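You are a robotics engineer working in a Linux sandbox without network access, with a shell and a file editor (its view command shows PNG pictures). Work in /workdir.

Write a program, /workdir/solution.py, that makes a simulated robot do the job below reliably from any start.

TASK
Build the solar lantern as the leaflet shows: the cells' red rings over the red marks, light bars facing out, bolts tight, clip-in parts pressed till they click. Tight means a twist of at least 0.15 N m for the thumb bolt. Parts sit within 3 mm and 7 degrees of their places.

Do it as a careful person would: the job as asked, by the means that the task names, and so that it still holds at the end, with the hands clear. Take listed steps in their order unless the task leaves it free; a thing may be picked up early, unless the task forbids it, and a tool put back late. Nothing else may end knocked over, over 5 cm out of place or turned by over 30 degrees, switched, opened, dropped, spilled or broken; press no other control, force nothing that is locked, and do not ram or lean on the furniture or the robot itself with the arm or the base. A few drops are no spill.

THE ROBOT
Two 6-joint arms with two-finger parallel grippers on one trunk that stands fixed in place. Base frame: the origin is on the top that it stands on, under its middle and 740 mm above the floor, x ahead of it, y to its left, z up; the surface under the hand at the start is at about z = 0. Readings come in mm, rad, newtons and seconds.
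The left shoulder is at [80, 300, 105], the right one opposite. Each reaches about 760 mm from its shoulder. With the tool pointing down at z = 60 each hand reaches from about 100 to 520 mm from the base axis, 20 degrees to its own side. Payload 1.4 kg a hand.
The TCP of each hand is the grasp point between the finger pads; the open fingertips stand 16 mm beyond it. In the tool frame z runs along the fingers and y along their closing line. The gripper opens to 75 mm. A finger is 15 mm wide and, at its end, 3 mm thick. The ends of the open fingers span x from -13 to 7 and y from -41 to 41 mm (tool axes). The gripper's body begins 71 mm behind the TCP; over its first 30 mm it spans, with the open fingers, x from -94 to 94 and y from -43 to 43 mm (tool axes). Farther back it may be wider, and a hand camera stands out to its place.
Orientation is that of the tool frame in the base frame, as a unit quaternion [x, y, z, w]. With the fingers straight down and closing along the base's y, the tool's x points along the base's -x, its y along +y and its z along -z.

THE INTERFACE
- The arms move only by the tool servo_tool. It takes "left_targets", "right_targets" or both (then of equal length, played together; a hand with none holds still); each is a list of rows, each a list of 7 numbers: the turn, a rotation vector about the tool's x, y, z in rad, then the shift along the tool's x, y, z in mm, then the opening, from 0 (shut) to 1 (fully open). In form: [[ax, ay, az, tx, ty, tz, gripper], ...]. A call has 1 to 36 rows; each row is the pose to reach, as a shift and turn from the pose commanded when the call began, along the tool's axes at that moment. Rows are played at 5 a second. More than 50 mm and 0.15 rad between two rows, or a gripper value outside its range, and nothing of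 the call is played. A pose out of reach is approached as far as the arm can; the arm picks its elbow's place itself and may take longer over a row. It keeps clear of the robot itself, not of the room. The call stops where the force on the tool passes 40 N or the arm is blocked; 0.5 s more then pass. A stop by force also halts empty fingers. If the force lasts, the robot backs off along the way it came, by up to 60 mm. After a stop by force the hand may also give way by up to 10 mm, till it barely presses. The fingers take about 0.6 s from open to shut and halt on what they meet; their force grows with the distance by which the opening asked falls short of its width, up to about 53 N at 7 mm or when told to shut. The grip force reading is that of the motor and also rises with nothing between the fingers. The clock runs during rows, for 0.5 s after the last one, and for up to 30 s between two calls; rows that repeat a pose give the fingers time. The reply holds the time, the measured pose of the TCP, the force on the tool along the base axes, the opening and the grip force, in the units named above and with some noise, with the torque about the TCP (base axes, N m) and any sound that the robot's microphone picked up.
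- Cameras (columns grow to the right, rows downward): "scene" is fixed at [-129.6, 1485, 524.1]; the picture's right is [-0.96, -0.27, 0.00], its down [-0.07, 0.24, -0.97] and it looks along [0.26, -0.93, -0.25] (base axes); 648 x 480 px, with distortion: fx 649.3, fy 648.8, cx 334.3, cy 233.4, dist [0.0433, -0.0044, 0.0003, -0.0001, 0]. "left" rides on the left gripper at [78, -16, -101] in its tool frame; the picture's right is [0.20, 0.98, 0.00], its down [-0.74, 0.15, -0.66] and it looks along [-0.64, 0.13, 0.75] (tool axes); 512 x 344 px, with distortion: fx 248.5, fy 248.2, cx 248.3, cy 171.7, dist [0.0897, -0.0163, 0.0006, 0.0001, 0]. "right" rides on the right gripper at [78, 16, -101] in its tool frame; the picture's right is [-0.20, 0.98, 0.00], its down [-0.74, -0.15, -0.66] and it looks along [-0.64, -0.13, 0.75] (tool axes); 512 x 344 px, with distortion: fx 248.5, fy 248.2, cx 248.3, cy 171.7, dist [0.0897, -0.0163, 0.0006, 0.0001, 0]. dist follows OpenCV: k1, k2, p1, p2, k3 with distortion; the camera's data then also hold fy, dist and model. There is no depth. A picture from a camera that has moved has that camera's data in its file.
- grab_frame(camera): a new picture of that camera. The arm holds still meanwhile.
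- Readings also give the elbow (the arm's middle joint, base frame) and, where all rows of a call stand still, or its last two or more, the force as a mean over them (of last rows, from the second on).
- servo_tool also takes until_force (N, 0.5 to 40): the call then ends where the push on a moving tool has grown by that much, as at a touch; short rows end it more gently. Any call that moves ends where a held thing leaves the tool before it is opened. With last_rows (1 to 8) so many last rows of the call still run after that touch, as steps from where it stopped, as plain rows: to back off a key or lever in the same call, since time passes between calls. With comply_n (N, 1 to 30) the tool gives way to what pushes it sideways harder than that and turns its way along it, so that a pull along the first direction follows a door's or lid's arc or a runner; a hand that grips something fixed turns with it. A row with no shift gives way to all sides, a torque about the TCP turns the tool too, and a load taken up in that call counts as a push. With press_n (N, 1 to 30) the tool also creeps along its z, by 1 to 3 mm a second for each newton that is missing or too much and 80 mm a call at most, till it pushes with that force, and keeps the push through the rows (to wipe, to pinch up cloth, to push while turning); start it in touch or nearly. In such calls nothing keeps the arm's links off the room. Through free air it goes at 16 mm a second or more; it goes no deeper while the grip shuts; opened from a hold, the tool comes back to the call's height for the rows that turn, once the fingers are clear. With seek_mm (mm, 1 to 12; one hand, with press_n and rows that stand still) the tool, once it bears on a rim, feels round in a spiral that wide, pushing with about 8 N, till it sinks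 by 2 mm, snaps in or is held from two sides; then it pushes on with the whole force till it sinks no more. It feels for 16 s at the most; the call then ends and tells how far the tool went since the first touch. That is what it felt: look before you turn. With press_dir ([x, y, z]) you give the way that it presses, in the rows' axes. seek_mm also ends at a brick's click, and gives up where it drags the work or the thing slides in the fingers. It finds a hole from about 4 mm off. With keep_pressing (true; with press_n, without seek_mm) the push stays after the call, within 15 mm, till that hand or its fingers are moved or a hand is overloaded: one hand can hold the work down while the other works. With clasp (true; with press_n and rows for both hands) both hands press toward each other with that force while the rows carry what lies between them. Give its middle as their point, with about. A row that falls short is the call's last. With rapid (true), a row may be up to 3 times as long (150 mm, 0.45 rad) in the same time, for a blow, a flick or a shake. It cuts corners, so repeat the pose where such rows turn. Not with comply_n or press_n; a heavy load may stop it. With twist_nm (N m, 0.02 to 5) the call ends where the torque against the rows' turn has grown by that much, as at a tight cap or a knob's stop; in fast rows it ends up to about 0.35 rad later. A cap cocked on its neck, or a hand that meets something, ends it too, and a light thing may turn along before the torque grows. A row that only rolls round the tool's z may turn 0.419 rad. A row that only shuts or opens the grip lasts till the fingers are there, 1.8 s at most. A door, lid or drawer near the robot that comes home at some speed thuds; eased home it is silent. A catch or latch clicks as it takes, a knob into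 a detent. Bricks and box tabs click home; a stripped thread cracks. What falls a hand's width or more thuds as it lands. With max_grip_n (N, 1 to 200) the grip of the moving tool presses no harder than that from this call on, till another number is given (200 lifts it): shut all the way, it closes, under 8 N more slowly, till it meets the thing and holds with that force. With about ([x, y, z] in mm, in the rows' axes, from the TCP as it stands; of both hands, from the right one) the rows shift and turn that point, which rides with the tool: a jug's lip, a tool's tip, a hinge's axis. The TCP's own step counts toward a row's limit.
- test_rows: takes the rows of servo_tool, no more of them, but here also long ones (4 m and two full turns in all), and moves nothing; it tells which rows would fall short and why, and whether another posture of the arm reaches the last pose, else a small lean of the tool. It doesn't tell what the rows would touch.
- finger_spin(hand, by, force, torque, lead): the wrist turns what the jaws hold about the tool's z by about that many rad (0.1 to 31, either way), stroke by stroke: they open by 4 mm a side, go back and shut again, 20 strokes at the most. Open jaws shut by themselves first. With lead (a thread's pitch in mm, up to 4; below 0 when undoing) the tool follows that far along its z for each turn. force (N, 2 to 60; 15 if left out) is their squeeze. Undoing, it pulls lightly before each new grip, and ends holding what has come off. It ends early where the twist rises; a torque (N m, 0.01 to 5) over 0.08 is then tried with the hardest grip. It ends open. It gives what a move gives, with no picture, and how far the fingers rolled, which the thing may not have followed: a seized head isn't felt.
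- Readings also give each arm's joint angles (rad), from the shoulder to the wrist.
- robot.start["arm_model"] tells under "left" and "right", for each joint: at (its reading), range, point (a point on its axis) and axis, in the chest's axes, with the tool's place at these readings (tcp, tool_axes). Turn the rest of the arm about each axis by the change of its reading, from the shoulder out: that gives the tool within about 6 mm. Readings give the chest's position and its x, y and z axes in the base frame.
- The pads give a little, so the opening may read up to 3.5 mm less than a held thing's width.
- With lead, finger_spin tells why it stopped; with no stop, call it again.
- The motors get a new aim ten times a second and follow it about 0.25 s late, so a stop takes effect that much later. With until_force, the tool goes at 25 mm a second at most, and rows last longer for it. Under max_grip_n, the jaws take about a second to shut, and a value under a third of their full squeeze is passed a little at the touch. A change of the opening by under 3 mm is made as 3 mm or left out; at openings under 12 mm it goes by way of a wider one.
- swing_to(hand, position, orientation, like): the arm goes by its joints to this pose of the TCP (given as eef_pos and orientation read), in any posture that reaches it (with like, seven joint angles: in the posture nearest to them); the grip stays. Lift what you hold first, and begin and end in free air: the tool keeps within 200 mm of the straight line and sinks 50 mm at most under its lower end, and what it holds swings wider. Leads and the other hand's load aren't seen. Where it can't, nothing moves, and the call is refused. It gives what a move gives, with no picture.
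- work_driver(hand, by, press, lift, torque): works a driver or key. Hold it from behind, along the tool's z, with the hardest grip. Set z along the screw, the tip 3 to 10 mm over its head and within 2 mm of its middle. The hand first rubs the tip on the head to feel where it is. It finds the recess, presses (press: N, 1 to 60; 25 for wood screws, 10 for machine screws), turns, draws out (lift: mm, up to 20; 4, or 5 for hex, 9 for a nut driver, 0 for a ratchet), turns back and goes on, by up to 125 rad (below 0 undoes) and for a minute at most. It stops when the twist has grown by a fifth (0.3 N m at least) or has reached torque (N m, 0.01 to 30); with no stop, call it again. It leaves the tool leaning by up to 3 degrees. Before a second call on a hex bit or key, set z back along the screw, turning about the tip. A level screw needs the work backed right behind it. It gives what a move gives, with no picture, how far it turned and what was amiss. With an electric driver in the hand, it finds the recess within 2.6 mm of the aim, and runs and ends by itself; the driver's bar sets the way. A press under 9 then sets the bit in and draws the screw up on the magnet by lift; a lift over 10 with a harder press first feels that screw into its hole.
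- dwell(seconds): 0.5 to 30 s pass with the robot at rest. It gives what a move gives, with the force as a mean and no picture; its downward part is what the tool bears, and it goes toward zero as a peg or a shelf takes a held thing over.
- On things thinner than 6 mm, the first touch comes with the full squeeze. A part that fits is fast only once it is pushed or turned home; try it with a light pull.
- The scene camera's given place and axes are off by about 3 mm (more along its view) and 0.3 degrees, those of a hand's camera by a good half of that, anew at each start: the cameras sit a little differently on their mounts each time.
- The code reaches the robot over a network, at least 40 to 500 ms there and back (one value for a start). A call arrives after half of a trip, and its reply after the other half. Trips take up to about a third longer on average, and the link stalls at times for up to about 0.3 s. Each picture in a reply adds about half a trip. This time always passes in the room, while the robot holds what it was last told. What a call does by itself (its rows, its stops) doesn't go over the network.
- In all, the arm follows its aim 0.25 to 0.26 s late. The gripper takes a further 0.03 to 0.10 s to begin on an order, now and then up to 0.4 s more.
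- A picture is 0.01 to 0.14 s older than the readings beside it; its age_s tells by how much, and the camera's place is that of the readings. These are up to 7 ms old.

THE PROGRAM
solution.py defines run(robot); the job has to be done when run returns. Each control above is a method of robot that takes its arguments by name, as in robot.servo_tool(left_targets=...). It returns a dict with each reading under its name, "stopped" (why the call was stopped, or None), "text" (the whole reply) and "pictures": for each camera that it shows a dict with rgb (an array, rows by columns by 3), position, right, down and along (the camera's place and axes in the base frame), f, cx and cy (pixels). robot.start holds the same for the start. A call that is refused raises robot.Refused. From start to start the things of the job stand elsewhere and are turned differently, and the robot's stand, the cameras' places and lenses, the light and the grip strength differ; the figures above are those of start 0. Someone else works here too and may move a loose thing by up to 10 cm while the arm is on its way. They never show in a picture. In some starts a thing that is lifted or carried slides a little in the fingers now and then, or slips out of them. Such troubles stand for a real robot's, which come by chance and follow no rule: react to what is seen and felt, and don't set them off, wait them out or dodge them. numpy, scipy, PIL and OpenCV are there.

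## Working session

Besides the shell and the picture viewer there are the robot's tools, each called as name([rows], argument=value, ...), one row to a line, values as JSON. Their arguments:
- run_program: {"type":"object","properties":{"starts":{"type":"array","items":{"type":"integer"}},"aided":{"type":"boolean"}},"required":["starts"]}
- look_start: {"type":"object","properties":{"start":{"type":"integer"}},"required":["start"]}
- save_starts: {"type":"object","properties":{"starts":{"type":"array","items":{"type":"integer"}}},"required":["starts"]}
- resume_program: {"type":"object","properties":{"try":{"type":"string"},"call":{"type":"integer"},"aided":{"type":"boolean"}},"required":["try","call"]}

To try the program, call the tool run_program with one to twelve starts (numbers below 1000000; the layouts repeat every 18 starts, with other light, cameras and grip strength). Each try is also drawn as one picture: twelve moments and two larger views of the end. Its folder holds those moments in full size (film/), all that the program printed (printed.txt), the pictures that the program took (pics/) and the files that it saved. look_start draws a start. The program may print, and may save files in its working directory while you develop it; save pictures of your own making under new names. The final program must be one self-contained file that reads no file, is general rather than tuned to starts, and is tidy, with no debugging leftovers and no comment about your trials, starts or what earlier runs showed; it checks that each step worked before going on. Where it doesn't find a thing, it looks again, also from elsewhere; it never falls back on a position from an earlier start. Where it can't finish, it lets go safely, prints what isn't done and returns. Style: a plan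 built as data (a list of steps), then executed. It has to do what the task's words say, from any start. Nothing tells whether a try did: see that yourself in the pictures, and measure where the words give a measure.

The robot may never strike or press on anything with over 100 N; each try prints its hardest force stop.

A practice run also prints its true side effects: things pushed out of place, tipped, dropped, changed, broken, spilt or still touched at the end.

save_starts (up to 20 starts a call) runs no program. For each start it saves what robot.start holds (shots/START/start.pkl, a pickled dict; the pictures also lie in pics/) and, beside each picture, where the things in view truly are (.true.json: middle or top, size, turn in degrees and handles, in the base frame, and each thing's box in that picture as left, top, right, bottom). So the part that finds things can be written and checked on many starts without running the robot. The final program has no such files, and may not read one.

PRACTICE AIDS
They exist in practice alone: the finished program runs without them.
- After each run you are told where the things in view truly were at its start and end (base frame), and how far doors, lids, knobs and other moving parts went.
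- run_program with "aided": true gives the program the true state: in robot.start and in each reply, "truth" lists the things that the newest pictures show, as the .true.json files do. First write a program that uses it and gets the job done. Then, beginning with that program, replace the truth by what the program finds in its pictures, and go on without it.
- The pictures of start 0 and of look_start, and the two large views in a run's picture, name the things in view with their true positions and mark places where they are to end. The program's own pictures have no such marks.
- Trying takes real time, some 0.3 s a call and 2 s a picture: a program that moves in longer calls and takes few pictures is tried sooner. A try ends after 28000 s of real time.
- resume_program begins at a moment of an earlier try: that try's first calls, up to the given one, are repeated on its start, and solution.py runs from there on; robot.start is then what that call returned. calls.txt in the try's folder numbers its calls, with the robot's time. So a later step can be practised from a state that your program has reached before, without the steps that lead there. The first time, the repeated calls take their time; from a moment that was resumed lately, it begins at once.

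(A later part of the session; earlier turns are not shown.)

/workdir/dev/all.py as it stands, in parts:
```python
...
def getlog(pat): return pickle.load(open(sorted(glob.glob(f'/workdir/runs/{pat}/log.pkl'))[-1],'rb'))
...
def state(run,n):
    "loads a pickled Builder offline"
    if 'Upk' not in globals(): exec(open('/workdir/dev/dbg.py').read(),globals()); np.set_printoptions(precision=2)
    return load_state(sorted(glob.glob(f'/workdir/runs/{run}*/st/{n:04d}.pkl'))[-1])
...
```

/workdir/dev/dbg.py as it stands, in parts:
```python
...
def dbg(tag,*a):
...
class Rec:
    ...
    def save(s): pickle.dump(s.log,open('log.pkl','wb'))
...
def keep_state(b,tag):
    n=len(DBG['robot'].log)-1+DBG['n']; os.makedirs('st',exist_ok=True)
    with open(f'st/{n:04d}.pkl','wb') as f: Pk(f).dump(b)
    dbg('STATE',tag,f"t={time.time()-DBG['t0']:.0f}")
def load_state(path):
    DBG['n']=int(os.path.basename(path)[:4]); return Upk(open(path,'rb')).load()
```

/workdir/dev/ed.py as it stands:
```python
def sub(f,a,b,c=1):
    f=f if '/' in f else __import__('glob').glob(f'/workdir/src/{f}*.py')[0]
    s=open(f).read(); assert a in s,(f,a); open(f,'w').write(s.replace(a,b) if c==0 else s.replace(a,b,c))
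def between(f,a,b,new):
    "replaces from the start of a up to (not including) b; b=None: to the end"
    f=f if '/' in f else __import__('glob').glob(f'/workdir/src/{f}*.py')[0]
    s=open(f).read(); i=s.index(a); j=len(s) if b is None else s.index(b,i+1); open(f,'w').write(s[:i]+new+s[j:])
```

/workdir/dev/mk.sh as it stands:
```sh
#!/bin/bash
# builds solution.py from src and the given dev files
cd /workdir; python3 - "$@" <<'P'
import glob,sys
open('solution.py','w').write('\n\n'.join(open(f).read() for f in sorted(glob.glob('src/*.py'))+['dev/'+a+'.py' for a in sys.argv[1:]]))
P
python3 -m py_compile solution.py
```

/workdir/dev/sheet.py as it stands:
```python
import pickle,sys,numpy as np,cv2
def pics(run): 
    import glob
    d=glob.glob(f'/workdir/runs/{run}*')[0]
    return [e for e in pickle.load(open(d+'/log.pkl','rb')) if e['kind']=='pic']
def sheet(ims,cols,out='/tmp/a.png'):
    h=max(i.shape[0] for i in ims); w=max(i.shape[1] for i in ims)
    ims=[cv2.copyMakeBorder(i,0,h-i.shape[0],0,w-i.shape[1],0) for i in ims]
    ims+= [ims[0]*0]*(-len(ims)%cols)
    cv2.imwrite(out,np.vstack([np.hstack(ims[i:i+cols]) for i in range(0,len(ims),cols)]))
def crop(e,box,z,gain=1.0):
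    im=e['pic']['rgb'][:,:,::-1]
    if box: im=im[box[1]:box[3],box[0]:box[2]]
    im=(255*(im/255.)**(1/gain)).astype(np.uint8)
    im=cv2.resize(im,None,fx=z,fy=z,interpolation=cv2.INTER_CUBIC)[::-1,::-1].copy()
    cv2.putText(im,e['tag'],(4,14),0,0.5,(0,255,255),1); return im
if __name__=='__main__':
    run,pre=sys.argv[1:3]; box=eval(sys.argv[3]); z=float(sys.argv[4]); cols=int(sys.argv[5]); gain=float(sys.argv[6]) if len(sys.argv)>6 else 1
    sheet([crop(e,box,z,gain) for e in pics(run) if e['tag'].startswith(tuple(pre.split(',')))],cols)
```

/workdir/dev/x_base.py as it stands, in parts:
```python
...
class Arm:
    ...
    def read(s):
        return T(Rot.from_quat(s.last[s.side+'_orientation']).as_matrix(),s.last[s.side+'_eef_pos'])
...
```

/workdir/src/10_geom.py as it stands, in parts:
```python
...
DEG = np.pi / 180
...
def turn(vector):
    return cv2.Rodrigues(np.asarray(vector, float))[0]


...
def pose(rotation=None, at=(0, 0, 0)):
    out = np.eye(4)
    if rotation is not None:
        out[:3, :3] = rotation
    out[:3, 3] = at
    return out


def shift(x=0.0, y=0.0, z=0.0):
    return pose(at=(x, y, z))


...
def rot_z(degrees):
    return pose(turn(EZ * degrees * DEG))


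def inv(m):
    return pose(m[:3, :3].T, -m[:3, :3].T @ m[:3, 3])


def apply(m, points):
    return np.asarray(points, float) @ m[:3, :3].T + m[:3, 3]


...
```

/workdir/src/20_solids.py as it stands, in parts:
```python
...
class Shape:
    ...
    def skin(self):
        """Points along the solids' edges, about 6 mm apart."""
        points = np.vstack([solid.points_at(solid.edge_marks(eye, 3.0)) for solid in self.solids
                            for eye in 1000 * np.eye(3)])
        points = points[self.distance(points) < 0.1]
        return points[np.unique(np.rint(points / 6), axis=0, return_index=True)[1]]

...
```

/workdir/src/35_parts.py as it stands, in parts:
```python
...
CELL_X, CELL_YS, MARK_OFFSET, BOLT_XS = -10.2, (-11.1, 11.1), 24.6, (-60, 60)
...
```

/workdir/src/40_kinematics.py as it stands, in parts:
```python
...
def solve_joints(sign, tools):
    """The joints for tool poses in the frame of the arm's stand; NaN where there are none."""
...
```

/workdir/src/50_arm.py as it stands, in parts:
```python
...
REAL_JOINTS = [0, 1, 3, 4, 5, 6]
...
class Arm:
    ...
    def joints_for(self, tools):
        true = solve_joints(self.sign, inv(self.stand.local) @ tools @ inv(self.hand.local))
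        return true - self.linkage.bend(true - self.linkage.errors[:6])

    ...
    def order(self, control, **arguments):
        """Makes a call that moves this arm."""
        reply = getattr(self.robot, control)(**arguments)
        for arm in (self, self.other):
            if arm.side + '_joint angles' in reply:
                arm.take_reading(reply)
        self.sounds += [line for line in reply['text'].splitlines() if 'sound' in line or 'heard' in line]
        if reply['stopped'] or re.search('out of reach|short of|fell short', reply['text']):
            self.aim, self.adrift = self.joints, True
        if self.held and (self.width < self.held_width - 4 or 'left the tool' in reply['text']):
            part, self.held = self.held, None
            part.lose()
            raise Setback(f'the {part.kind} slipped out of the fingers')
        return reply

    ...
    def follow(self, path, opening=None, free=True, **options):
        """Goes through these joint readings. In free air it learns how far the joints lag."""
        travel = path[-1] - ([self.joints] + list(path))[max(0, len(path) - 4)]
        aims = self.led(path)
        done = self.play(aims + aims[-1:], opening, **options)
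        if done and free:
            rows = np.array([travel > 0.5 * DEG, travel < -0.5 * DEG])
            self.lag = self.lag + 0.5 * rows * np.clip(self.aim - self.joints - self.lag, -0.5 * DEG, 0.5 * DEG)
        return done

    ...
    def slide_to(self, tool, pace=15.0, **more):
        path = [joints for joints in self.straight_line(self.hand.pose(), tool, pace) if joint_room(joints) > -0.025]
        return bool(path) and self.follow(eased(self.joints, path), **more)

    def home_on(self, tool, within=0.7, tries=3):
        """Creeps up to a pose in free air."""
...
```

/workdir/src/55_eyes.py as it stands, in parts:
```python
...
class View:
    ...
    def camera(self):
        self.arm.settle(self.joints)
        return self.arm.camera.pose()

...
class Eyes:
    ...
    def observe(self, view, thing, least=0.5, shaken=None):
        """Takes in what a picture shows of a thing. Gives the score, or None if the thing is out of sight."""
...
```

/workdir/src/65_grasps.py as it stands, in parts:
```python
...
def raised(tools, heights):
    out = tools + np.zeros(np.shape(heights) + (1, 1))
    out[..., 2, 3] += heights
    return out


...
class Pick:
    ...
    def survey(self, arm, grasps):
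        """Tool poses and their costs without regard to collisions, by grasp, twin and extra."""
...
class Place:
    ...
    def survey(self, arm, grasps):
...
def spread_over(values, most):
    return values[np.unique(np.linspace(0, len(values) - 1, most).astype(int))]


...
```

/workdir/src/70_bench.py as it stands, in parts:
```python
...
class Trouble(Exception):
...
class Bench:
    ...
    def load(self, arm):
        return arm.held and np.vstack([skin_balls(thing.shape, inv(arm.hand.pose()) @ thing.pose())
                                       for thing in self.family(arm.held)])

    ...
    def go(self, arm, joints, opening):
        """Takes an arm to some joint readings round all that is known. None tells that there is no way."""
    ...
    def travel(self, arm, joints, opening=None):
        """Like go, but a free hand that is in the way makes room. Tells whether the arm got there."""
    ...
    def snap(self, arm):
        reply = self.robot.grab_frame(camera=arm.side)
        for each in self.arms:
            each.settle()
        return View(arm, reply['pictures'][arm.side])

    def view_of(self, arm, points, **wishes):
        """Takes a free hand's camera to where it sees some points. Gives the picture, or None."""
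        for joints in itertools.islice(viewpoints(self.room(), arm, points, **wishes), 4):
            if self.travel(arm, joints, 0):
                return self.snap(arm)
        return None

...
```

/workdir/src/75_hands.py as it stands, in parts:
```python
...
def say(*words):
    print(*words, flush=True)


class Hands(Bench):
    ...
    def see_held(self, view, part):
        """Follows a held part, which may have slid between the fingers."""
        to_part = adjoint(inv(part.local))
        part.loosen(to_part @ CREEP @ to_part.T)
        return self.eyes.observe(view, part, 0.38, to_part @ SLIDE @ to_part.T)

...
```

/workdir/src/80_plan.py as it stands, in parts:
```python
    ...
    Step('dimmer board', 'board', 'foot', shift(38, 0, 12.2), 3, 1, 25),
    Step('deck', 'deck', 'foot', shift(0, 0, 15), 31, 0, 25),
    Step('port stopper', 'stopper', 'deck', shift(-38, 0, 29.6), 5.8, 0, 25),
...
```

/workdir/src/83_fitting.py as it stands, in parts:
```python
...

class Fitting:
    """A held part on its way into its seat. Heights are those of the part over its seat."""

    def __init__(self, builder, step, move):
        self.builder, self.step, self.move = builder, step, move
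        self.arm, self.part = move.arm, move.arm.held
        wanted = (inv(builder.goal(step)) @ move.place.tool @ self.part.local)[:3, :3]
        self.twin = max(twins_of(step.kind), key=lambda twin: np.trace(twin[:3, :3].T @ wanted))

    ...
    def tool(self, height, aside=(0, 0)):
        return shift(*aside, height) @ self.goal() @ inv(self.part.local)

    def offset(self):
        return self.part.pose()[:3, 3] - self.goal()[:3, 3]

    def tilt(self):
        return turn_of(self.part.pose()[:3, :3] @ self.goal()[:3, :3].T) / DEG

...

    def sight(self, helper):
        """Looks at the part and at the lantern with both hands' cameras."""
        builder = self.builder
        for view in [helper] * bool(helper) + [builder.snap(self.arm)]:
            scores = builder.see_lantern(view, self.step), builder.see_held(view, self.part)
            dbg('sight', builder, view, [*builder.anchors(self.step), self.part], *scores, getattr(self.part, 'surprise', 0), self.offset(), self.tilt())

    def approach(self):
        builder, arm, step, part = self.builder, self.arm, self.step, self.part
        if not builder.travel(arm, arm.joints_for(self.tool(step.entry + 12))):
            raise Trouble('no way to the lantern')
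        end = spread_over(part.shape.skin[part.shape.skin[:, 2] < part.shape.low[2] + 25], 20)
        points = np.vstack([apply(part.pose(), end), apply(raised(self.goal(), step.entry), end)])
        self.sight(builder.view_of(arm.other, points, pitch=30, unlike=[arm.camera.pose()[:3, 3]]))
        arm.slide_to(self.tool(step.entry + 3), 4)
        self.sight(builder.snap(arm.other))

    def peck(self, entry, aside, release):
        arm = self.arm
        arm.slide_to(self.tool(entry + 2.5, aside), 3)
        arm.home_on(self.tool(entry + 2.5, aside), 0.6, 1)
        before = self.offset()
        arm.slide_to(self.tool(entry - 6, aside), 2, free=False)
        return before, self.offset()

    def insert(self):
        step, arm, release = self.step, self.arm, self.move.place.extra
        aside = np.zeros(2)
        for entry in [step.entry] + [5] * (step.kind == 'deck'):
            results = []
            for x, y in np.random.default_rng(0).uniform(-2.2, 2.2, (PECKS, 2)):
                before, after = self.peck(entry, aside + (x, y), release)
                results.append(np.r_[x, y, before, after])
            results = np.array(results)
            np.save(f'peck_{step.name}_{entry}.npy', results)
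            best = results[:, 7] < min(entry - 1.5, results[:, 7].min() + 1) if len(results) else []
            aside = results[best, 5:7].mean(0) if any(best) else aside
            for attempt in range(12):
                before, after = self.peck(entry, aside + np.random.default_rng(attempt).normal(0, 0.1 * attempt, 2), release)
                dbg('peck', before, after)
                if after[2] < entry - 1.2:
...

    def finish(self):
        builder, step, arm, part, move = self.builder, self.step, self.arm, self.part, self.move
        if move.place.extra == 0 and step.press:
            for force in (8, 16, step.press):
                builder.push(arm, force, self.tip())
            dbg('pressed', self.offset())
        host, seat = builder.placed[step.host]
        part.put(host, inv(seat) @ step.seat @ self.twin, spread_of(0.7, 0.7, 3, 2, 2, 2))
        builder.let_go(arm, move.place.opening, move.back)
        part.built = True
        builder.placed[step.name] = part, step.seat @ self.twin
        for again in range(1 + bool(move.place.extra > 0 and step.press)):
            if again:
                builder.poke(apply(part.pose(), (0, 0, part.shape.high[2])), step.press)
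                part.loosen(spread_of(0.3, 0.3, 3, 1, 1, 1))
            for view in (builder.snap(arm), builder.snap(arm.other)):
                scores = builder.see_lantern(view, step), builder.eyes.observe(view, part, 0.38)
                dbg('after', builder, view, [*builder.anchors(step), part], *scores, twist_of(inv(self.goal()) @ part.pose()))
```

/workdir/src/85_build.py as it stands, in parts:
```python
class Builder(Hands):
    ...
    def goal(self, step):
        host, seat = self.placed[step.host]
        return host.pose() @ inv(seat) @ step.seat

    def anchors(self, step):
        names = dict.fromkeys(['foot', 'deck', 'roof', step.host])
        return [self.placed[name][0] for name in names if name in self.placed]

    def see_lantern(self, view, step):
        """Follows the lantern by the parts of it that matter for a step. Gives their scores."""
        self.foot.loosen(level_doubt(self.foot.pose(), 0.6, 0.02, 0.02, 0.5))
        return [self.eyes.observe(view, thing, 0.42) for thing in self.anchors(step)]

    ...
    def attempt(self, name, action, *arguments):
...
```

```bash
cd /workdir; cat > /tmp/t.py <<'E'
exec(open('dev/all.py').read())
log=getlog('014_start0'); b=state('015',354)
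A={a.side:a for a in b.arms}
meas=lambda r,s:pose(Rotation.from_quat(r[s+'_orientation']).as_matrix(),r[s+'_eef_pos'])
for mode in ('none','swing','stop','both'):
  aim={s:np.eye(4) for s in A}; out=[]; last=None
  for i,(n,k,r) in enumerate(log):
    if n=='swing_to':
        aim[k['hand']]=pose(Rotation.from_quat(k['orientation']).as_matrix(),k['position'])
        o='left' if k['hand']=='right' else 'right'
        if mode in('swing','both'): aim[o]=meas(last,o)
    if n=='servo_tool':
        for s in A:
            if s+'_targets' in k:
                row=np.array(k[s+'_targets'][-1]); aim[s]=aim[s]@pose(turn(row[:3]),row[3:6])
                if s=='right' and i<250 and i>55:
                    q=solve_joints(1,inv(A[s].base)@aim[s]); j=np.array(r['right_joint angles'])[REAL_JOINTS]
                    out.append((i,np.degrees(q-j)))
            elif (r['stopped'] or 'seek_mm' in k) and mode in('stop','both'): aim[s]=meas(r,s)
        if mode=='none' and i<250 and (r['stopped'] or 'seek_mm' in k): print(i,r['stopped'],[x for x in k if 'targ' in x])
    if 'right_eef_pos' in r: last=r
  print(mode,[(i,round(float(np.sqrt((x**2).mean())),2)) for i,x in out])
# idle arm's readings over time
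prev=None
for i,(n,k,r) in enumerate(log[:250]):
    if 'right_joint angles' in r and 'right_targets' not in k:
        j=np.degrees(np.array(r['right_joint angles'])[REAL_JOINTS])
        if prev is not None and np.abs(j-prev).max()>0.1: print(i,n,(j-prev),r['stopped'])
    if 'right_joint angles' in r: prev=np.degrees(np.array(r['right_joint angles'])[REAL_JOINTS])
E
python3 /tmp/t.py | cut -c1-400 | head -70
```

```text
75 stopped in row 5 (left hand): it sank and bears again, or is held from two sides; the commanded pose is now the measured one ['left_targets']
106 stopped in row 5 (left hand): it sank and bears again, or is held from two sides; the commanded pose is now the measured one ['left_targets']
165 stopped in row 5 (left hand): it sank and bears again, or is held from two sides; the commanded pose is now the measured one ['left_targets']
215 None ['left_targets']
none [(59, 0.43), (61, 0.38), (92, 0.49), (125, 0.69), (153, 0.54), (173, 0.93), (202, 0.92), (220, 0.71), (233, 0.83), (235, 0.62), (236, 0.71), (237, 0.79), (238, 0.73), (239, 0.8), (240, 0.61), (241, 1.05), (243, 1.44), (247, 0.21), (248, 0.48), (249, 0.74)]
swing [(59, 0.43), (61, 0.38), (92, 0.4), (125, 0.62), (153, 0.41), (173, 0.58), (202, 0.75), (220, 0.42), (233, 0.38), (235, 0.5), (236, 0.5), (237, 0.39), (238, 0.41), (239, 0.37), (240, 0.35), (241, 0.59), (243, 1.1), (247, 0.41), (248, 0.3), (249, 0.29)]
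stop [(59, 0.43), (61, 0.38), (92, 0.4), (125, 0.61), (153, 0.41), (173, 0.32), (202, 0.58), (220, 0.89), (233, 0.37), (235, 0.34), (236, 0.36), (237, 0.32), (238, 0.47), (239, 0.49), (240, 0.47), (241, 0.74), (243, 0.54), (247, 0.86), (248, 0.67), (249, 0.66)]
both [(59, 0.43), (61, 0.38), (92, 0.4), (125, 0.62), (153, 0.41), (173, 0.32), (202, 0.75), (220, 0.89), (233, 0.38), (235, 0.5), (236, 0.5), (237, 0.39), (238, 0.41), (239, 0.37), (240, 0.35), (241, 0.59), (243, 1.1), (247, 0.41), (248, 0.3), (249, 0.29)]
1 swing_to [ 0.11  0.    0.   -0.11  0.    0.  ] None
9 servo_tool [ 0.   -0.11  0.    0.    0.    0.  ] None
13 servo_tool [0.   0.   0.11 0.   0.   0.  ] None
19 servo_tool [0.   0.   0.11 0.   0.   0.  ] None
52 servo_tool [ 0.   -0.11 -0.11  0.    0.    0.  ] None
58 servo_tool [ 0.    0.   -0.11  0.    0.    0.  ] None
60 servo_tool [0.   0.   0.11 0.   0.   0.  ] None
64 servo_tool [ 0.11  0.    0.    0.   -0.11  0.  ] None
66 servo_tool [0.   0.   0.11 0.   0.   0.  ] None
75 servo_tool [0.   0.   0.   0.   0.11 0.  ] stopped in row 5 (left hand): it sank and bears again, or is held from two sides; the commanded pose is now the measured one
76 servo_tool [-0.11  0.    0.    0.    0.    0.  ] None
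77 servo_tool [0.11 0.   0.   0.   0.   0.  ] None
103 servo_tool [0.   0.   0.   0.   0.   0.11] None
104 servo_tool [0.   0.11 0.   0.   0.   0.  ] None
106 servo_tool [ 0.06 -0.11  0.   -0.11  0.   -0.11] stopped in row 5 (left hand): it sank and bears again, or is held from two sides; the commanded pose is now the measured one
115 servo_tool [0.   0.11 0.   0.   0.   0.  ] None
128 servo_tool [0.   0.   0.   0.11 0.   0.  ] None
129 servo_tool [-0.11  0.    0.11  0.    0.    0.  ] None
130 servo_tool [ 0.    0.    0.   -0.11  0.    0.  ] None
139 servo_tool [0.   0.   0.11 0.   0.   0.  ] None
142 servo_tool [ 0.   -0.11  0.    0.    0.    0.  ] None
145 servo_tool [ 0.    0.    0.    0.   -0.11  0.06] None
147 servo_tool [-0.11  0.    0.    0.    0.    0.  ] None
151 servo_tool [0.   0.   0.11 0.   0.   0.  ] None
162 servo_tool [0.11 0.   0.   0.   0.   0.  ] None
163 servo_tool [ 0.    0.   -0.11  0.    0.    0.  ] None
165 servo_tool [-0.11  0.    0.    0.    0.   -0.06] stopped in row 5 (left hand): it sank and bears again, or is held from two sides; the commanded pose is now the measured one
174 swing_to [-0.11 -0.06  0.    0.    0.    0.  ] None
175 servo_tool [ 0.    0.   -0.11  0.    0.    0.  ] None
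183 servo_tool [ 0.    0.   -0.11  0.    0.    0.  ] None
184 servo_tool [0.   0.   0.   0.11 0.   0.  ] None
192 servo_tool [ 0.   -0.11  0.    0.    0.    0.  ] None
201 servo_tool [ 0.    0.   -0.11  0.    0.11  0.  ] None
205 servo_tool [ 0.11  0.   -0.11 -0.11  0.    0.  ] None
211 servo_tool [ 0.    0.   -0.11  0.    0.    0.  ] None
215 servo_tool [ 0.    0.11 -0.17  0.    0.   -0.11] None
222 servo_tool [0.   0.   0.11 0.   0.   0.  ] None
225 servo_tool [ 0.   -0.11  0.    0.    0.    0.  ] None
230 servo_tool [-0.11  0.    0.    0.    0.    0.  ] None
242 servo_tool [ 0.   -0.11 -0.11  0.    0.    0.  ] None
244 servo_tool [-0.11  0.   -0.11  0.    0.    0.  ] None
```

```bash
cd /workdir; ls pics | head; ls pics | wc -l; ls runs; ls /tmp/*.png | head -30; cat runs/016_start0/printed.txt | head; ls runs/016_start0 runs/001*; ls runs/001*/pics | head -30
```

```text
0
002_start1
003_start0
004_start0
005_start0
006_start0
007_start0
008_start0
008_start9
009_start1
009_start10
009_start11
009_start12
009_start13
009_start2
009_start3
009_start4
009_start5
009_start6
009_start7
009_start8
010_start14
010_start15
010_start16
010_start17
011_start0
011_start1
012_start0
013_start0
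014_start0
015_start0
016_start0
/tmp/a.png
/tmp/b.png
/tmp/sc0.png
/tmp/sc1.png
/tmp/sc2.png
runs/016_start0:
calls.txt
dbg.txt
film
film.png
log.pkl
ov
peck_dimmer knob_10.5.npy
peck_lamp core_14.3.npy
peck_light bar 1_36.npy
peck_port stopper_5.8.npy
pics
printed.txt
solution.py
stls: cannot access 'runs/001*': No such file or directory
ls: cannot access 'runs/001*/pics': No such file or directory
```

```bash
cd /workdir; for r in 002_start1 003_start0 004_start0 005_start0; do echo $r; ls runs/$r/pics | grep png | tr '\n' ' '; echo; done; ls pics/0; cat dev/sheet.py; cat shots/0/pics/000_scene.true.json | head -c 2500
```

```text
002_start1
000_left.png 000_right.png 000_scene.png 
003_start0
000_left.png 000_right.png 000_scene.png 004_left.png 007_left.png 009_left.png 
004_start0
000_left.png 000_right.png 000_scene.png 006_left.png 009_left.png 011_left.png 014_left.png 016_left.png 019_left.png 021_left.png 024_left.png 026_left.png 029_left.png 031_left.png 034_left.png 036_left.png 039_left.png 041_left.png 044_left.png 046_left.png 049_left.png 051_left.png 054_left.png 056_left.png 059_left.png 061_left.png 064_left.png 066_left.png 069_left.png 071_left.png 074_left.png 076_left.png 079_left.png 
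005_start0
000_left.png 000_right.png 000_scene.png 006_right.png 009_right.png 011_right.png 014_right.png 016_right.png 019_right.png 022_right.png 024_right.png 027_right.png 030_right.png 032_right.png 035_right.png 037_right.png 040_right.png 042_right.png 045_right.png 047_right.png 050_right.png 052_right.png 055_right.png 057_right.png 060_right.png 062_right.png 065_right.png 067_right.png 070_right.png 072_right.png 075_right.png 077_right.png 079_right.png 082_right.png 084_right.png 
import pickle,sys,numpy as np,cv2
def pics(run): 
    import glob
    d=glob.glob(f'/workdir/runs/{run}*')[0]
    return [e for e in pickle.load(open(d+'/log.pkl','rb')) if e['kind']=='pic']
def sheet(ims,cols,out='/tmp/a.png'):
    h=max(i.shape[0] for i in ims); w=max(i.shape[1] for i in ims)
    ims=[cv2.copyMakeBorder(i,0,h-i.shape[0],0,w-i.shape[1],0) for i in ims]
    ims+= [ims[0]*0]*(-len(ims)%cols)
    cv2.imwrite(out,np.vstack([np.hstack(ims[i:i+cols]) for i in range(0,len(ims),cols)]))
def crop(e,box,z,gain=1.0):
    im=e['pic']['rgb'][:,:,::-1]
    if box: im=im[box[1]:box[3],box[0]:box[2]]
    im=(255*(im/255.)**(1/gain)).astype(np.uint8)
    im=cv2.resize(im,None,fx=z,fy=z,interpolation=cv2.INTER_CUBIC)[::-1,::-1].copy()
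    cv2.putText(im,e['tag'],(4,14),0,0.5,(0,255,255),1); return im
if __name__=='__main__':
    run,pre=sys.argv[1:3]; box=eval(sys.argv[3]); z=float(sys.argv[4]); cols=int(sys.argv[5]); gain=float(sys.argv[6]) if len(sys.argv)>6 else 1
    sheet([crop(e,box,z,gain) for e in pics(run) if e['tag'].startswith(tuple(pre.split(',')))],cols)
{"time_s": 0.0, "things": [{"name": "lantern foot", "centre": [282.0, 14.0, 10.0], "size": [140.0, 56.0, 20.0], "yaw": 174.0, "tilt": 0, "foot_top_z": [0.0, 20.0], "box": [309, 274, 367, 292]}, {"name": "dimmer board", "centre": [207.0, 176.0, 37.0], "size": [22.0, 40.0, 34.0], "yaw": -122.0, "tilt": 0, "foot_top_z": [20.0, 54.0], "box": [341, 288, 361, 306]}, {"name": "lantern deck", "centre": [415.0, 238.0, 20.0], "size": [140.0, 56.0, 39.0], "yaw": -84.0, "tilt": 0, "foot_top_z": [0.0, 39.0], "box": [230, 289, 272, 324]}, {"name": "lamp core", "centre": [410.0, 117.0, 19.0], "size": [29.0, 29.0, 38.0], "yaw": -119.0, "tilt": 0, "foot_top_z": [0.0, 38.0], "box": [266, 277, 281, 297]}, {"name": "light bar", "centre": [373.0, -101.0, 29.0], "size": [12.0, 3.0, 52.0], "yaw": -95.0, "tilt": 0, "foot_top_z": [3.0, 55.0], "box": [315, 248, 318, 263]}, {"name": "light bar", "centre": [369.0, -143.0, 29.0], "size": [12.0, 3.0, 52.0], "yaw": -95.0, "tilt": 0, "foot_top_z": [3.0, 55.0], "box": [321, 245, 324, 259]}, {"name": "light bar", "centre": [365.0, -185.0, 29.0], "size": [12.0, 3.0, 52.0], "yaw": -95.0, "tilt": 0, "foot_top_z": [3.0, 55.0], "box": [327, 241, 330, 255]}, {"name": "light bar", "centre": [361.0, -227.0, 29.0], "size": [12.0, 3.0, 52.0], "yaw": -95.0, "tilt": 0, "foot_top_z": [3.0, 55.0], "box": [333, 237, 335, 251]}, {"name": "mirror disc", "centre": [206.0, -87.0, 9.0], "size": [49.0, 49.0, 17.0], "yaw": -91.0, "tilt": 0, "foot_top_z":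 [0.0, 17.0], "box": [368, 267, 375, 278]}, {"name": "lantern pillar", "centre": [452.0, -160.0, 54.0], "size": [14.0, 14.0, 88.0], "yaw": -83.0, "tilt": 0, "foot_top_z": [10.0, 98.0], "box": [293, 226, 298, 250]}, {"name": "lantern pillar", "centre": [459.0, -208.0, 54.0], "size": [14.0, 14.0, 88.0], "yaw": -83.0, "tilt": 0, "foot_top_z": [10.0, 98.0], "box": [297, 222, 302, 246]}, {"name": "lantern roof", "centre": [501.0, 213.0, 8.0], "size": [140.0, 56.0, 16.0], "yaw": -92.0, "tilt": 0, "foot_top_z": [0.0, 16.0], "box": [196, 287, 244, 316]}, {"name": "lantern cell", "centre": [235.0, 248.0, 16.0], "size": [65.0, 18.0, 18.0], "yaw": -122.0, "tilt": 11, "foot_top_z": [5.0, 27.0], "box": [315, 307, 343, 322]}, {"name": "lantern cell", "centre": [265.0, 229.0, 16.0], "size": [65.0, 18.0, 18.0], "yaw": 58.0, "tilt": 11, "foot_top_z": [5.0, 27.0], "box": [304, 303, 332, 317]}, {"name": "port stopper", "centre": [264.0, -134.0, 6.0], "size": [12.0, 20.0, 14.0], "yaw": 24.0, "tilt": 90, "foot_top_z": [0.0, 12.0], "ls: cannot access 'pics/0': No such file or directory
```

```bash
cd /workdir; python3 - <<'E'
import sys; sys.path.insert(0,'dev')
from sheet import *
for r in ('003','004','005'):
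    try: print(r,[e['tag'] for e in pics(r)])
    except Exception as e: print(r,e)
E
```

```text
003 [Errno 2] No such file or directory: '/workdir/runs/003_start0/log.pkl'
004 ['foot_-110_65', 'foot_-60_65', 'foot_-10_70', 'foot_50_65', 'foot_-30_45', 'deck_-110_65', 'deck_-60_65', 'deck_-10_70', 'deck_50_65', 'deck_-30_45', 'roof_-110_65', 'roof_-60_65', 'roof_-10_70', 'roof_50_65', 'roof_-30_45', 'tray_-110_65', 'tray_-60_65', 'tray_-10_70', 'tray_50_65', 'tray_-30_45', 'board_-110_65', 'board_-60_65', 'board_-10_70', 'board_50_65', 'board_-30_45', 'core_-110_65', 'core_-60_65', 'core_-10_70', 'core_50_65', 'core_-30_45']
005 ['over_[350, -50, 0]_70', 'over_[350, -50, 0]_0', 'over_[400, -300, 0]_70', 'over_[400, -300, 0]_0', 'over_[400, -300, 0]_-70', 'rack_60_65', 'rack_-50_65', 'rack_10_40', 'pill_60_65', 'pill_10_65', 'pill_-50_65', 'pill_10_40', 'bars_110_60', 'bars_60_65', 'bars_10_65', 'bars_-50_65', 'bars_10_40', 'handle_110_60', 'handle_60_65', 'handle_10_65', 'handle_-50_65', 'handle_10_40', 'stop_110_60', 'stop_60_65', 'stop_10_65', 'stop_-50_65', 'stop_10_40', 'disc_110_60', 'disc_60_65', 'disc_10_65', 'disc_-50_65', 'disc_10_40']
```

```bash
cd /workdir; ls runs/003_start0/pics/; python3 - <<'E'
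import cv2,numpy as np
ims=[cv2.resize(cv2.imread(f'runs/003_start0/pics/{n}_left.png')[::-1,::-1],None,fx=2.2,fy=2.2,interpolation=cv2.INTER_CUBIC) for n in ('007','009')]
cv2.imwrite('/tmp/a.png',np.vstack(ims))
E
```

```text
000_left.json
000_left.png
000_right.json
000_right.png
000_scene.json
000_scene.png
004_left.json
004_left.png
007_left.json
007_left.png
009_left.json
009_left.png
```

View /tmp/a.png

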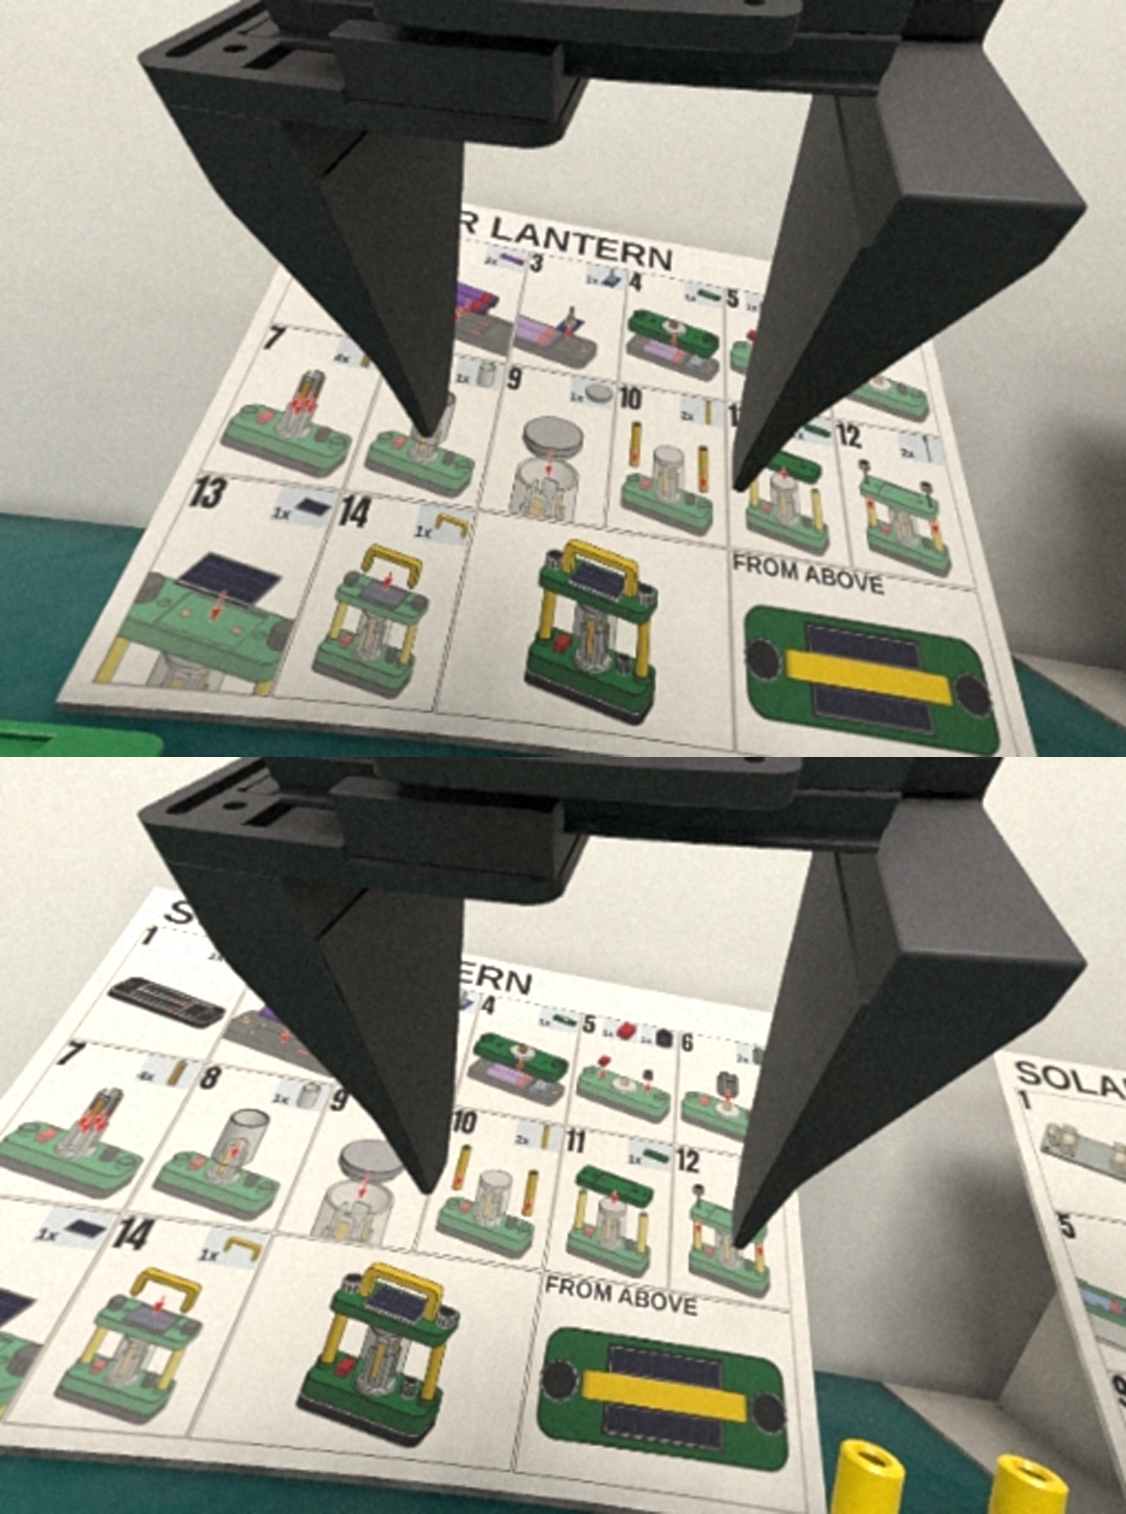

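```bash
cd /workdir; python3 - <<'E'
import numpy as np,glob
np.set_printoptions(precision=1,suppress=True,linewidth=200)
for f in sorted(glob.glob('runs/01[56]*/peck*npy')):
    r=np.load(f)
    if len(r): print(f.split('/')[-1],np.sort(r[:,7]))
E
grep -v peck runs/014_start0/dbg.txt | cut -c1-170 | sed -n 1,75p
```

```text
peck_deck_31.npy [22.4 22.6 22.7 22.9 23.3 23.4 23.4 23.7 23.7 23.7 23.8 23.8 23.8 23.8 23.8 23.9 24.  24.1 24.2 24.3 24.3 24.4 24.4 24.4 24.5 24.7 25.1 25.2 25.8 25.9]
peck_deck_5.npy [0.6 0.6 0.7 0.8 0.8 0.8 0.9 0.9 0.9 0.9 1.  1.  1.  1.  1.1 1.1 1.2 1.2 1.3 1.3 3.6 5.3 5.4 5.6 5.7 5.7 5.9 6.3 6.4 8.2]
peck_dimmer knob_10.5.npy [ 6.   6.8  8.7  9.   9.4  9.6 10.1 10.4 10.9 11.1 11.2 11.3 11.4 11.5 11.5 11.7 11.7 11.8 11.8 11.9 11.9 11.9 12.  12.1 12.2 12.2 12.4 12.4 12.8 12.9]
peck_lamp core_14.3.npy [ 5.5  7.   7.3  7.3  7.4  7.5  7.5  7.5  7.5  7.6  7.9  8.2  8.4  8.5  8.6  8.7  8.9  9.   9.2  9.3  9.5 10.1 10.8 12.1 12.3 12.4 13.7 14.7 14.7 14.8]
peck_light bar 1_36.npy [28.3 28.3 28.6 28.6 28.7 28.8 28.9 29.  29.2 29.4 29.5 29.6 29.9 30.1 30.4 30.5 31.1 31.3 32.8 33.1 34.3 36.4 36.6 36.6 36.6 36.6 36.7 36.7 36.7 36.7]
peck_port stopper_5.8.npy [2.1 2.2 2.2 2.3 2.3 2.3 2.3 2.3 2.4 2.4 3.3 5.8 6.  6.2 6.3 6.3 6.3 6.4 6.4 6.4 6.4 6.4 6.5 6.5 6.5 6.5 6.5 6.5 6.5 6.9]
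34 plan shift foot right c3.9 w56 | lean 0 x0 o74 c1.0 | lean 0 x0 o68 c0.9
36 pre r [0.76] [-0.1 -0.9  0.   0.1 -0.1 -0.2]
41 at [-1.2 -1.5  2.3  0.4 -0.   0.2]
42 width 55.80 56
45 sight r 0.66 [-0.7  0.5 18.2  3.1 -0.   0. ]
47 down [-1.3 -3.7  0.9 -0.   0.   0. ]
51 pre r [0.68] [-0.1  0.2  0.  -0.1 -0.   0.1]
51 STATE survey t=81
51 plan first cell left c5.6 w65 | lean 0 x0 o75 c0.9 | lean 0 x0 o75 c1.6
53 pre l [0.74 0.61] [ 0.4  0.8  0.3 -0.1 -0.4  0.8]
53 lead 0.49
56 at [ 0.3  0.2 -0.7  0.1  0.1  0.2]
57 width 63.80 65.00
63 sight l [0.72 0.79] [-0.   0.2 17.8  2.2 -2.2 -0. ]
63 sight r [0.75 0.61] [-0.1  0.2 18.   2.2 -2.2 -0. ]
63 offset [-1.3  0.5 22.9 -0.6  0.7 -1.2]
67 over [-0.1  2.2 10.5  0.3  0.2 -0.2]
69 sight l [0.72 0.76] [ 0.3  0.2 17.   2.2 -2.2 -0. ]
69 sight r [0.75 0.60] [ 0.4  0.2 16.7  2.2 -2.2 -0. ]
69 over [-1.3  1.8 10.9  0.2  0.5 -0.6]
73 down [ 0.6  0.3  5.7 -0.3 -0.3 -0.2]
74 home [-0.6 -0.7  4.6 -0.3 -0.3 -0.1]
75 # the left tool went since the first touch: [-0.1, 0.0, -4.9] | heard: snap | stopped in row 5 (left hand): it sank and bears again, or is held from two sides; the com
75 seek [-0.8 -0.6  0.1 -0.5 -0.4 -0. ]
76 pushed [ 1.1  2.2 -2.1] [ 2.  -1.6 21.4]
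77 let off [ 1.2  1.1 -0.9] [-3.1  1.9  2.4]
77 pressed [ 0.3  0.4 -0.8 -0.2 -0.5  0.1]
82 after l [0.74 0.84] [-0.1  0.5 -0.7 -0.  -0.3  0.7]
82 after r [0.74 0.57] [-0.1  0.4 -0.5  0.  -0.3  0.7]
82 STATE first cell t=107
82 plan second cell left c5.6 w65 | lean 0 x0 o75 c0.9 | lean 0 x0 o75 c1.6
85 pre l [0.84 0.71] [0.4 0.2 0.  0.  0.9 1.3]
85 lead 0.48
88 at [ 0.5  0.5  0.4 -0.   0.1  0. ]
89 width 64.00 65.00
94 sight l [0.67 0.67] [ 0.2  0.1 17.8 -2.2 -2.2  0. ]
94 sight r [0.67 0.55] [ 0.7  0.2 17.4 -2.2 -2.2  0. ]
94 offset [-1.7  3.1 22.7  0.7 -1.7 -1.5]
98 over [-1.2  0.3 10.9  0.2  0.2 -0.1]
100 sight l [0.67 0.65] [-0.1  0.2 18.1 -2.2 -2.2  0. ]
100 sight r [0.70 0.55] [ 0.1  0.2 17.8 -2.2 -2.2  0. ]
100 over [-2.4  0.5 11.   0.1  0.2 -0.3]
104 down [ 0.6 -1.3  5.3 -0.1 -0.5 -0.3]
105 home [ 1.7 -0.3  5.  -0.1 -0.6  0.1]
106 # the left tool went since the first touch: [0.1, 0.2, -5.1] | heard: snap | stopped in row 5 (left hand): it sank and bears again, or is held from two sides; the com
106 seek [ 1.7 -0.1  0.2 -0.3 -0.9  0.3]
107 pushed [-2.2  1.8 -2.3] [ 1.2 -1.7 20.6]
108 let off [-0.4  0.7 -0.5] [-0.9  1.4  2.6]
108 pressed [ 1.4  0.6 -0.3 -0.2 -0.6  0.3]
113 after l [0.70 0.77] [-0.2 -0.1  0.3  0.   0.9 -0.3]
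113 after r [0.71 0.53] [-0.  -0.   0.1  0.  -0.2  0.5]
113 STATE second cell t=129
113 plan dimmer board left c6.5 w13 | lean 0 x0 o31 c0.8 | lean 1 x0 o19 c2.3
116 pre l [0.91 0.70] [ 0.1  0.2 -0.1  0.2 -0.1  1.3]
116 lead None
121 at [ 0.2 -1.   0.   0.2 -0.2  0.1]
122 width 12.00 13
127 sight l [0.56 0.45] [-1.3  0.1 20.2  2.2 -2.2 -0. ]
127 sight r [0.56 0.22] [-1.2  0.1 20.1  2.2 -2.2 -0. ]
127 offset [-0.5  0.2 16.8  0.8 -1.1  0.8]
131 over [ 1.   0.1  4.9 -0.1  0.1  0.2]
133 sight l [0.53 0.44] [-1.   0.2 20.   2.2 -2.2  0. ]
133 sight r [0.59 0.31] [-1.   0.2 20.   2.2 -2.2  0. ]
133 over [-0.9  0.3  6.4 -1.3  1.1  0.3]
137 down [ 0.5 -1.5  0.4 -0.3 -0.2 -0.2]
138 pushed [-3.6  2.6 -4.5] [ 0.5 -0.3 25.6]
139 let off [-0.8  0.4 -0.7] [ 0.1 -1.8  6.9]
139 pressed [-0.3 -1.1 -0.4 -0.3 -0.  -0.3]
144 after l [0.58 0.54] [0.1 0.1 0.8 0.9 0.6 0.6]
144 after r [0.57 0.41] [ 0.2  0.5 -0.1  0.3  0.4  0.3]
144 STATE dimmer board t=148
144 plan deck left c3.0 w56 | lean 6 x0 o74 c0.8 | lean 5 x0 o68 c0.6
146 pre l [0.76] [-1.6  1.8 -0.  -0.2 -0.1  0.4]
146 lead 0.21
149 at [ 0.2 -0.4  1.1  0.1  0.   0. ]
```

```bash
cd /workdir
cat > /tmp/e.py <<'E'
exec(open('dev/ed.py').read())
sub('50',"""            self.aim, self.adrift = self.joints, True
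        if self.held""","""            for arm in (self, self.other):
                arm.aim, arm.adrift = arm.joints, True
        if self.held""")
sub('50',"""        if done and free:
            rows""","""        if done and free and np.abs(self.aim - self.joints).max() > 1.6 * DEG:
            dbg('adrift', (self.aim - self.joints) / DEG)
            self.adrift = True
        elif done and free:
            rows""")
between('80','# seat:',None,'''# seat: the part's pose in the foot's frame. entry, clip: the heights over the seat at which it first meets what takes it
# and at which its clip stops it. drop: how far over the seat it may be let go. press: the push that sends it home, in N.
Step = namedtuple('Step', 'name kind host seat entry clip drop press')
PLAN = [
    Step('first cell', 'cell', 'foot', shift(CELL_X, CELL_YS[0], 14.7), 9, 4.5, 3, 22),
    Step('second cell', 'cell', 'foot', shift(CELL_X, CELL_YS[1], 14.7), 9, 4.5, 3, 22),
    Step('dimmer board', 'board', 'foot', shift(38, 0, 12.2), 3, 0, 1, 35),
    Step('deck', 'deck', 'foot', shift(0, 0, 15), 14, 0, 0, 35),
    Step('port stopper', 'stopper', 'deck', shift(-38, 0, 29.6), 5.8, 2.3, 0, 25),
    Step('dimmer knob', 'knob', 'deck', shift(38, 0, 37.5), 8.7, 0, 0, 35),
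    Step('lamp core', 'core', 'deck', shift(0, 0, 39.7), 14.3, 0, 0, 35),
    *[Step(f'light bar {k + 1}', 'bar', 'lamp core', rot_z(90 * k) @ shift(0, -11.05, 44), 33.7, 0, 22, 35) for k in range(4)],
    Step('globe', 'globe', 'deck', shift(0, 0, 35.4), 60.6, 0, 0, 12),
    Step('mirror disc', 'disc', 'globe', shift(0, 0, 100.4), 9, 0, 0, 30),
    *[Step(f'pillar {k + 1}', 'pillar', 'deck', shift(x, 0, 35.4), 7.7, 0, 0, 30) for k, x in enumerate(BOLT_XS)],
    Step('roof', 'roof', 'deck', shift(0, 0, 117.5), 6, 0, 0, 30),
    *[Step(f'thumb bolt {k + 1}', 'bolt', 'roof', shift(x, 0, 12), 121.5, 0, 75, 0) for k, x in enumerate(BOLT_XS)],
    Step('solar panel', 'panel', 'roof', shift(0, 0, 131.9), 1.6, 0, 3, 30),
    Step('handle', 'handle', 'roof', shift(0, 0, 133.5), 7.6, 0, 3, 30),
]
''')
sub('80',"'deck', 'foot', shift(0, 0, 15), 14,","'deck', 'foot', shift(0, 0, 15), 31,")
between('83','    def sight(','    def finish','''    def sight(self, helper):
        """Looks at the part and at the lantern with both hands' cameras."""
        builder, part = self.builder, self.part
        view = builder.snap(self.arm)
        scores = builder.see_held(view, part), builder.see_lantern(view, self.step)
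        dbg('sight', builder, view, [*builder.anchors(self.step), part], *scores, getattr(part, 'surprise', 0), self.offset(), self.tilt())
        if helper:
            scores = builder.see_lantern(helper, self.step), builder.eyes.observe(helper, part, 0.38)
            dbg('sight', builder, helper, [*builder.anchors(self.step), part], *scores[::-1], getattr(part, 'surprise', 0), self.offset(), self.tilt())

    def approach(self):
        builder, arm, step, part = self.builder, self.arm, self.step, self.part
        if not builder.travel(arm, arm.joints_for(self.tool(step.entry + 12))):
            raise Trouble('no way to the lantern')
        end = spread_over(part.shape.skin[part.shape.skin[:, 2] < part.shape.low[2] + 25], 20)
        points = np.vstack([apply(part.pose(), end), apply(raised(self.goal(), step.entry), end)])
        self.sight(builder.view_of(arm.other, points, pitch=30, unlike=[arm.camera.pose()[:3, 3]]))
        arm.slide_to(self.tool(step.entry + 4), 4)
        self.sight(builder.snap(arm.other))

    def lower(self, aside, lowest):
        """Lets the part down in short strokes till it bears on something. Gives its height there."""
        height = self.offset()[2]
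        while height > lowest:
            self.arm.slide_to(self.tool(max(height - 8.5, lowest - 5), aside), 2.2, free=False)
            before, height = height, self.offset()[2]
            if height > before - 5:
                break
        return height

    def insert(self):
        """Tries one spot after another, wherever the part catches, till it is down as far as it goes without force."""
        step, arm = self.step, self.arm
        lowest = max(self.move.place.extra, step.clip) + 1.9
        caught = step.entry
        for count, aside in enumerate(SEARCH):
            arm.slide_to(self.tool(caught + 2.5, aside), 3)
            if count % 6 == 5:
                self.sight(self.builder.snap(arm.other))
            arm.home_on(self.tool(caught + 2.5, aside), 0.6, 1)
            before = self.offset()
            height = self.lower(aside, lowest)
            dbg('peck', aside, before, self.offset(), self.tilt())
            if height <= lowest:
                return
            caught = height
        raise Trouble('does not go in')

''')
sub('83','class Fitting:','''SEARCH = [0.42 * np.sqrt(k) * np.array([np.cos(2.4 * k), np.sin(2.4 * k)]) for k in range(36)]


class Fitting:''')
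sub('83',"for force in (8, 16, step.press):","for force in (8, 16, 25, step.press):")
E
python3 /tmp/e.py; cat > dev/x_run.py <<'E'
RESUME=None; UPTO=16; SKIP=()
def run(robot):
    R=Rec(robot)
    try:
        if RESUME: b=load_state(RESUME)
        else: b=Builder(R); b.survey(); b.attempt('foot',b.stand_foot,PLAN); keep_state(b,'survey')
        for step in PLAN[:UPTO]:
            if step.name in b.placed or step.name in SKIP: continue
            b.attempt(step.name,b.fit_part,step); keep_state(b,step.name)
    except Trouble as e: say('TROUBLE',e); dbg('TROUBLE',e)
    finally: R.save()
E
dev/mk.sh dbg x_run
```

```text
(no output)
```

run_program(starts=[0], aided=true)

```text
start 0: the program ran to its end; ended at 1308 s after 761 calls; force stops 1, the hardest at 40 N; side effects: ln globe is still touched; ln mirror is still touched; picture: runs/017_start0/film.png
truly, at the start (base frame, mm): lantern foot middle [282.0, 14.0, 10.0], turned 174.0 degrees; dimmer board middle [207.0, 176.0, 37.0], turned -122.0 degrees; lantern deck middle [415.0, 238.0, 20.0], turned -84.0 degrees; lamp core middle [410.0, 117.0, 19.0], turned -119.0 degrees; light bar middle [373.0, -101.0, 29.0], turned -95.0 degrees; light bar middle [369.0, -143.0, 29.0], turned -95.0 degrees; light bar middle [365.0, -185.0, 29.0], turned -95.0 degrees; light bar middle [361.0, -227.0, 29.0], turned -95.0 degrees; mirror disc middle [206.0, -87.0, 9.0], turned -91.0 degrees; lantern pillar middle [452.0, -160.0, 54.0], turned -83.0 degrees; lantern pillar middle [459.0, -208.0, 54.0], turned -83.0 degrees; lantern roof middle [501.0, 213.0, 8.0], turned -92.0 degrees; lantern cell middle [235.0, 248.0, 16.0], turned -122.0 degrees; lantern cell middle [265.0, 229.0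, 16.0], turned 58.0 degrees; port stopper middle [264.0, -134.0, 6.0], turned 24.0 degrees; thumb bolt middle [466.0, -258.0, 74.0], turned -82.0 degrees
truly, at the end (base frame, mm): lantern foot middle [306.0, 31.0, 10.0], turned 21.0 degrees; lantern deck middle [306.0, 30.0, 35.0], turned 21.0 degrees; lamp core middle [306.0, 31.0, 59.0], turned -69.0 degrees; light bar middle [309.0, 21.0, 70.0], turned 21.0 degrees; light bar middle [315.0, 35.0, 70.0], turned 111.0 degrees; light bar middle [302.0, 41.0, 70.0], turned -159.0 degrees; light bar middle [296.0, 26.0, 70.0], turned -69.0 degrees; lantern globe middle [306.0, 31.0, 72.0], turned -169.0 degrees; mirror disc middle [305.0, 30.0, 112.0], turned -51.0 degrees; lantern pillar middle [452.0, -160.0, 54.0], turned -83.0 degrees; lantern pillar middle [459.0, -208.0, 54.0], turned -83.0 degrees; lantern roof middle [501.0, 213.0, 8.0], turned -92.0 degrees; dimmer knob middle [341.0, 43.0, 44.0], turned 8.0 degrees; port stopper middle [271.0, 17.0, 38.0], turned 21.0 degrees; thumb bolt middle [466.0, -258.0, 74.0], turned -82.0 degrees; thumb bolt middle [473.0, -310.0, 74.0], turned -82.0 degrees
second cell: the cell slipped out of the fingers
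light bar 3: the bar is not where it was
light bar 4: the bar is not where it was
TROUBLE does not go in
```

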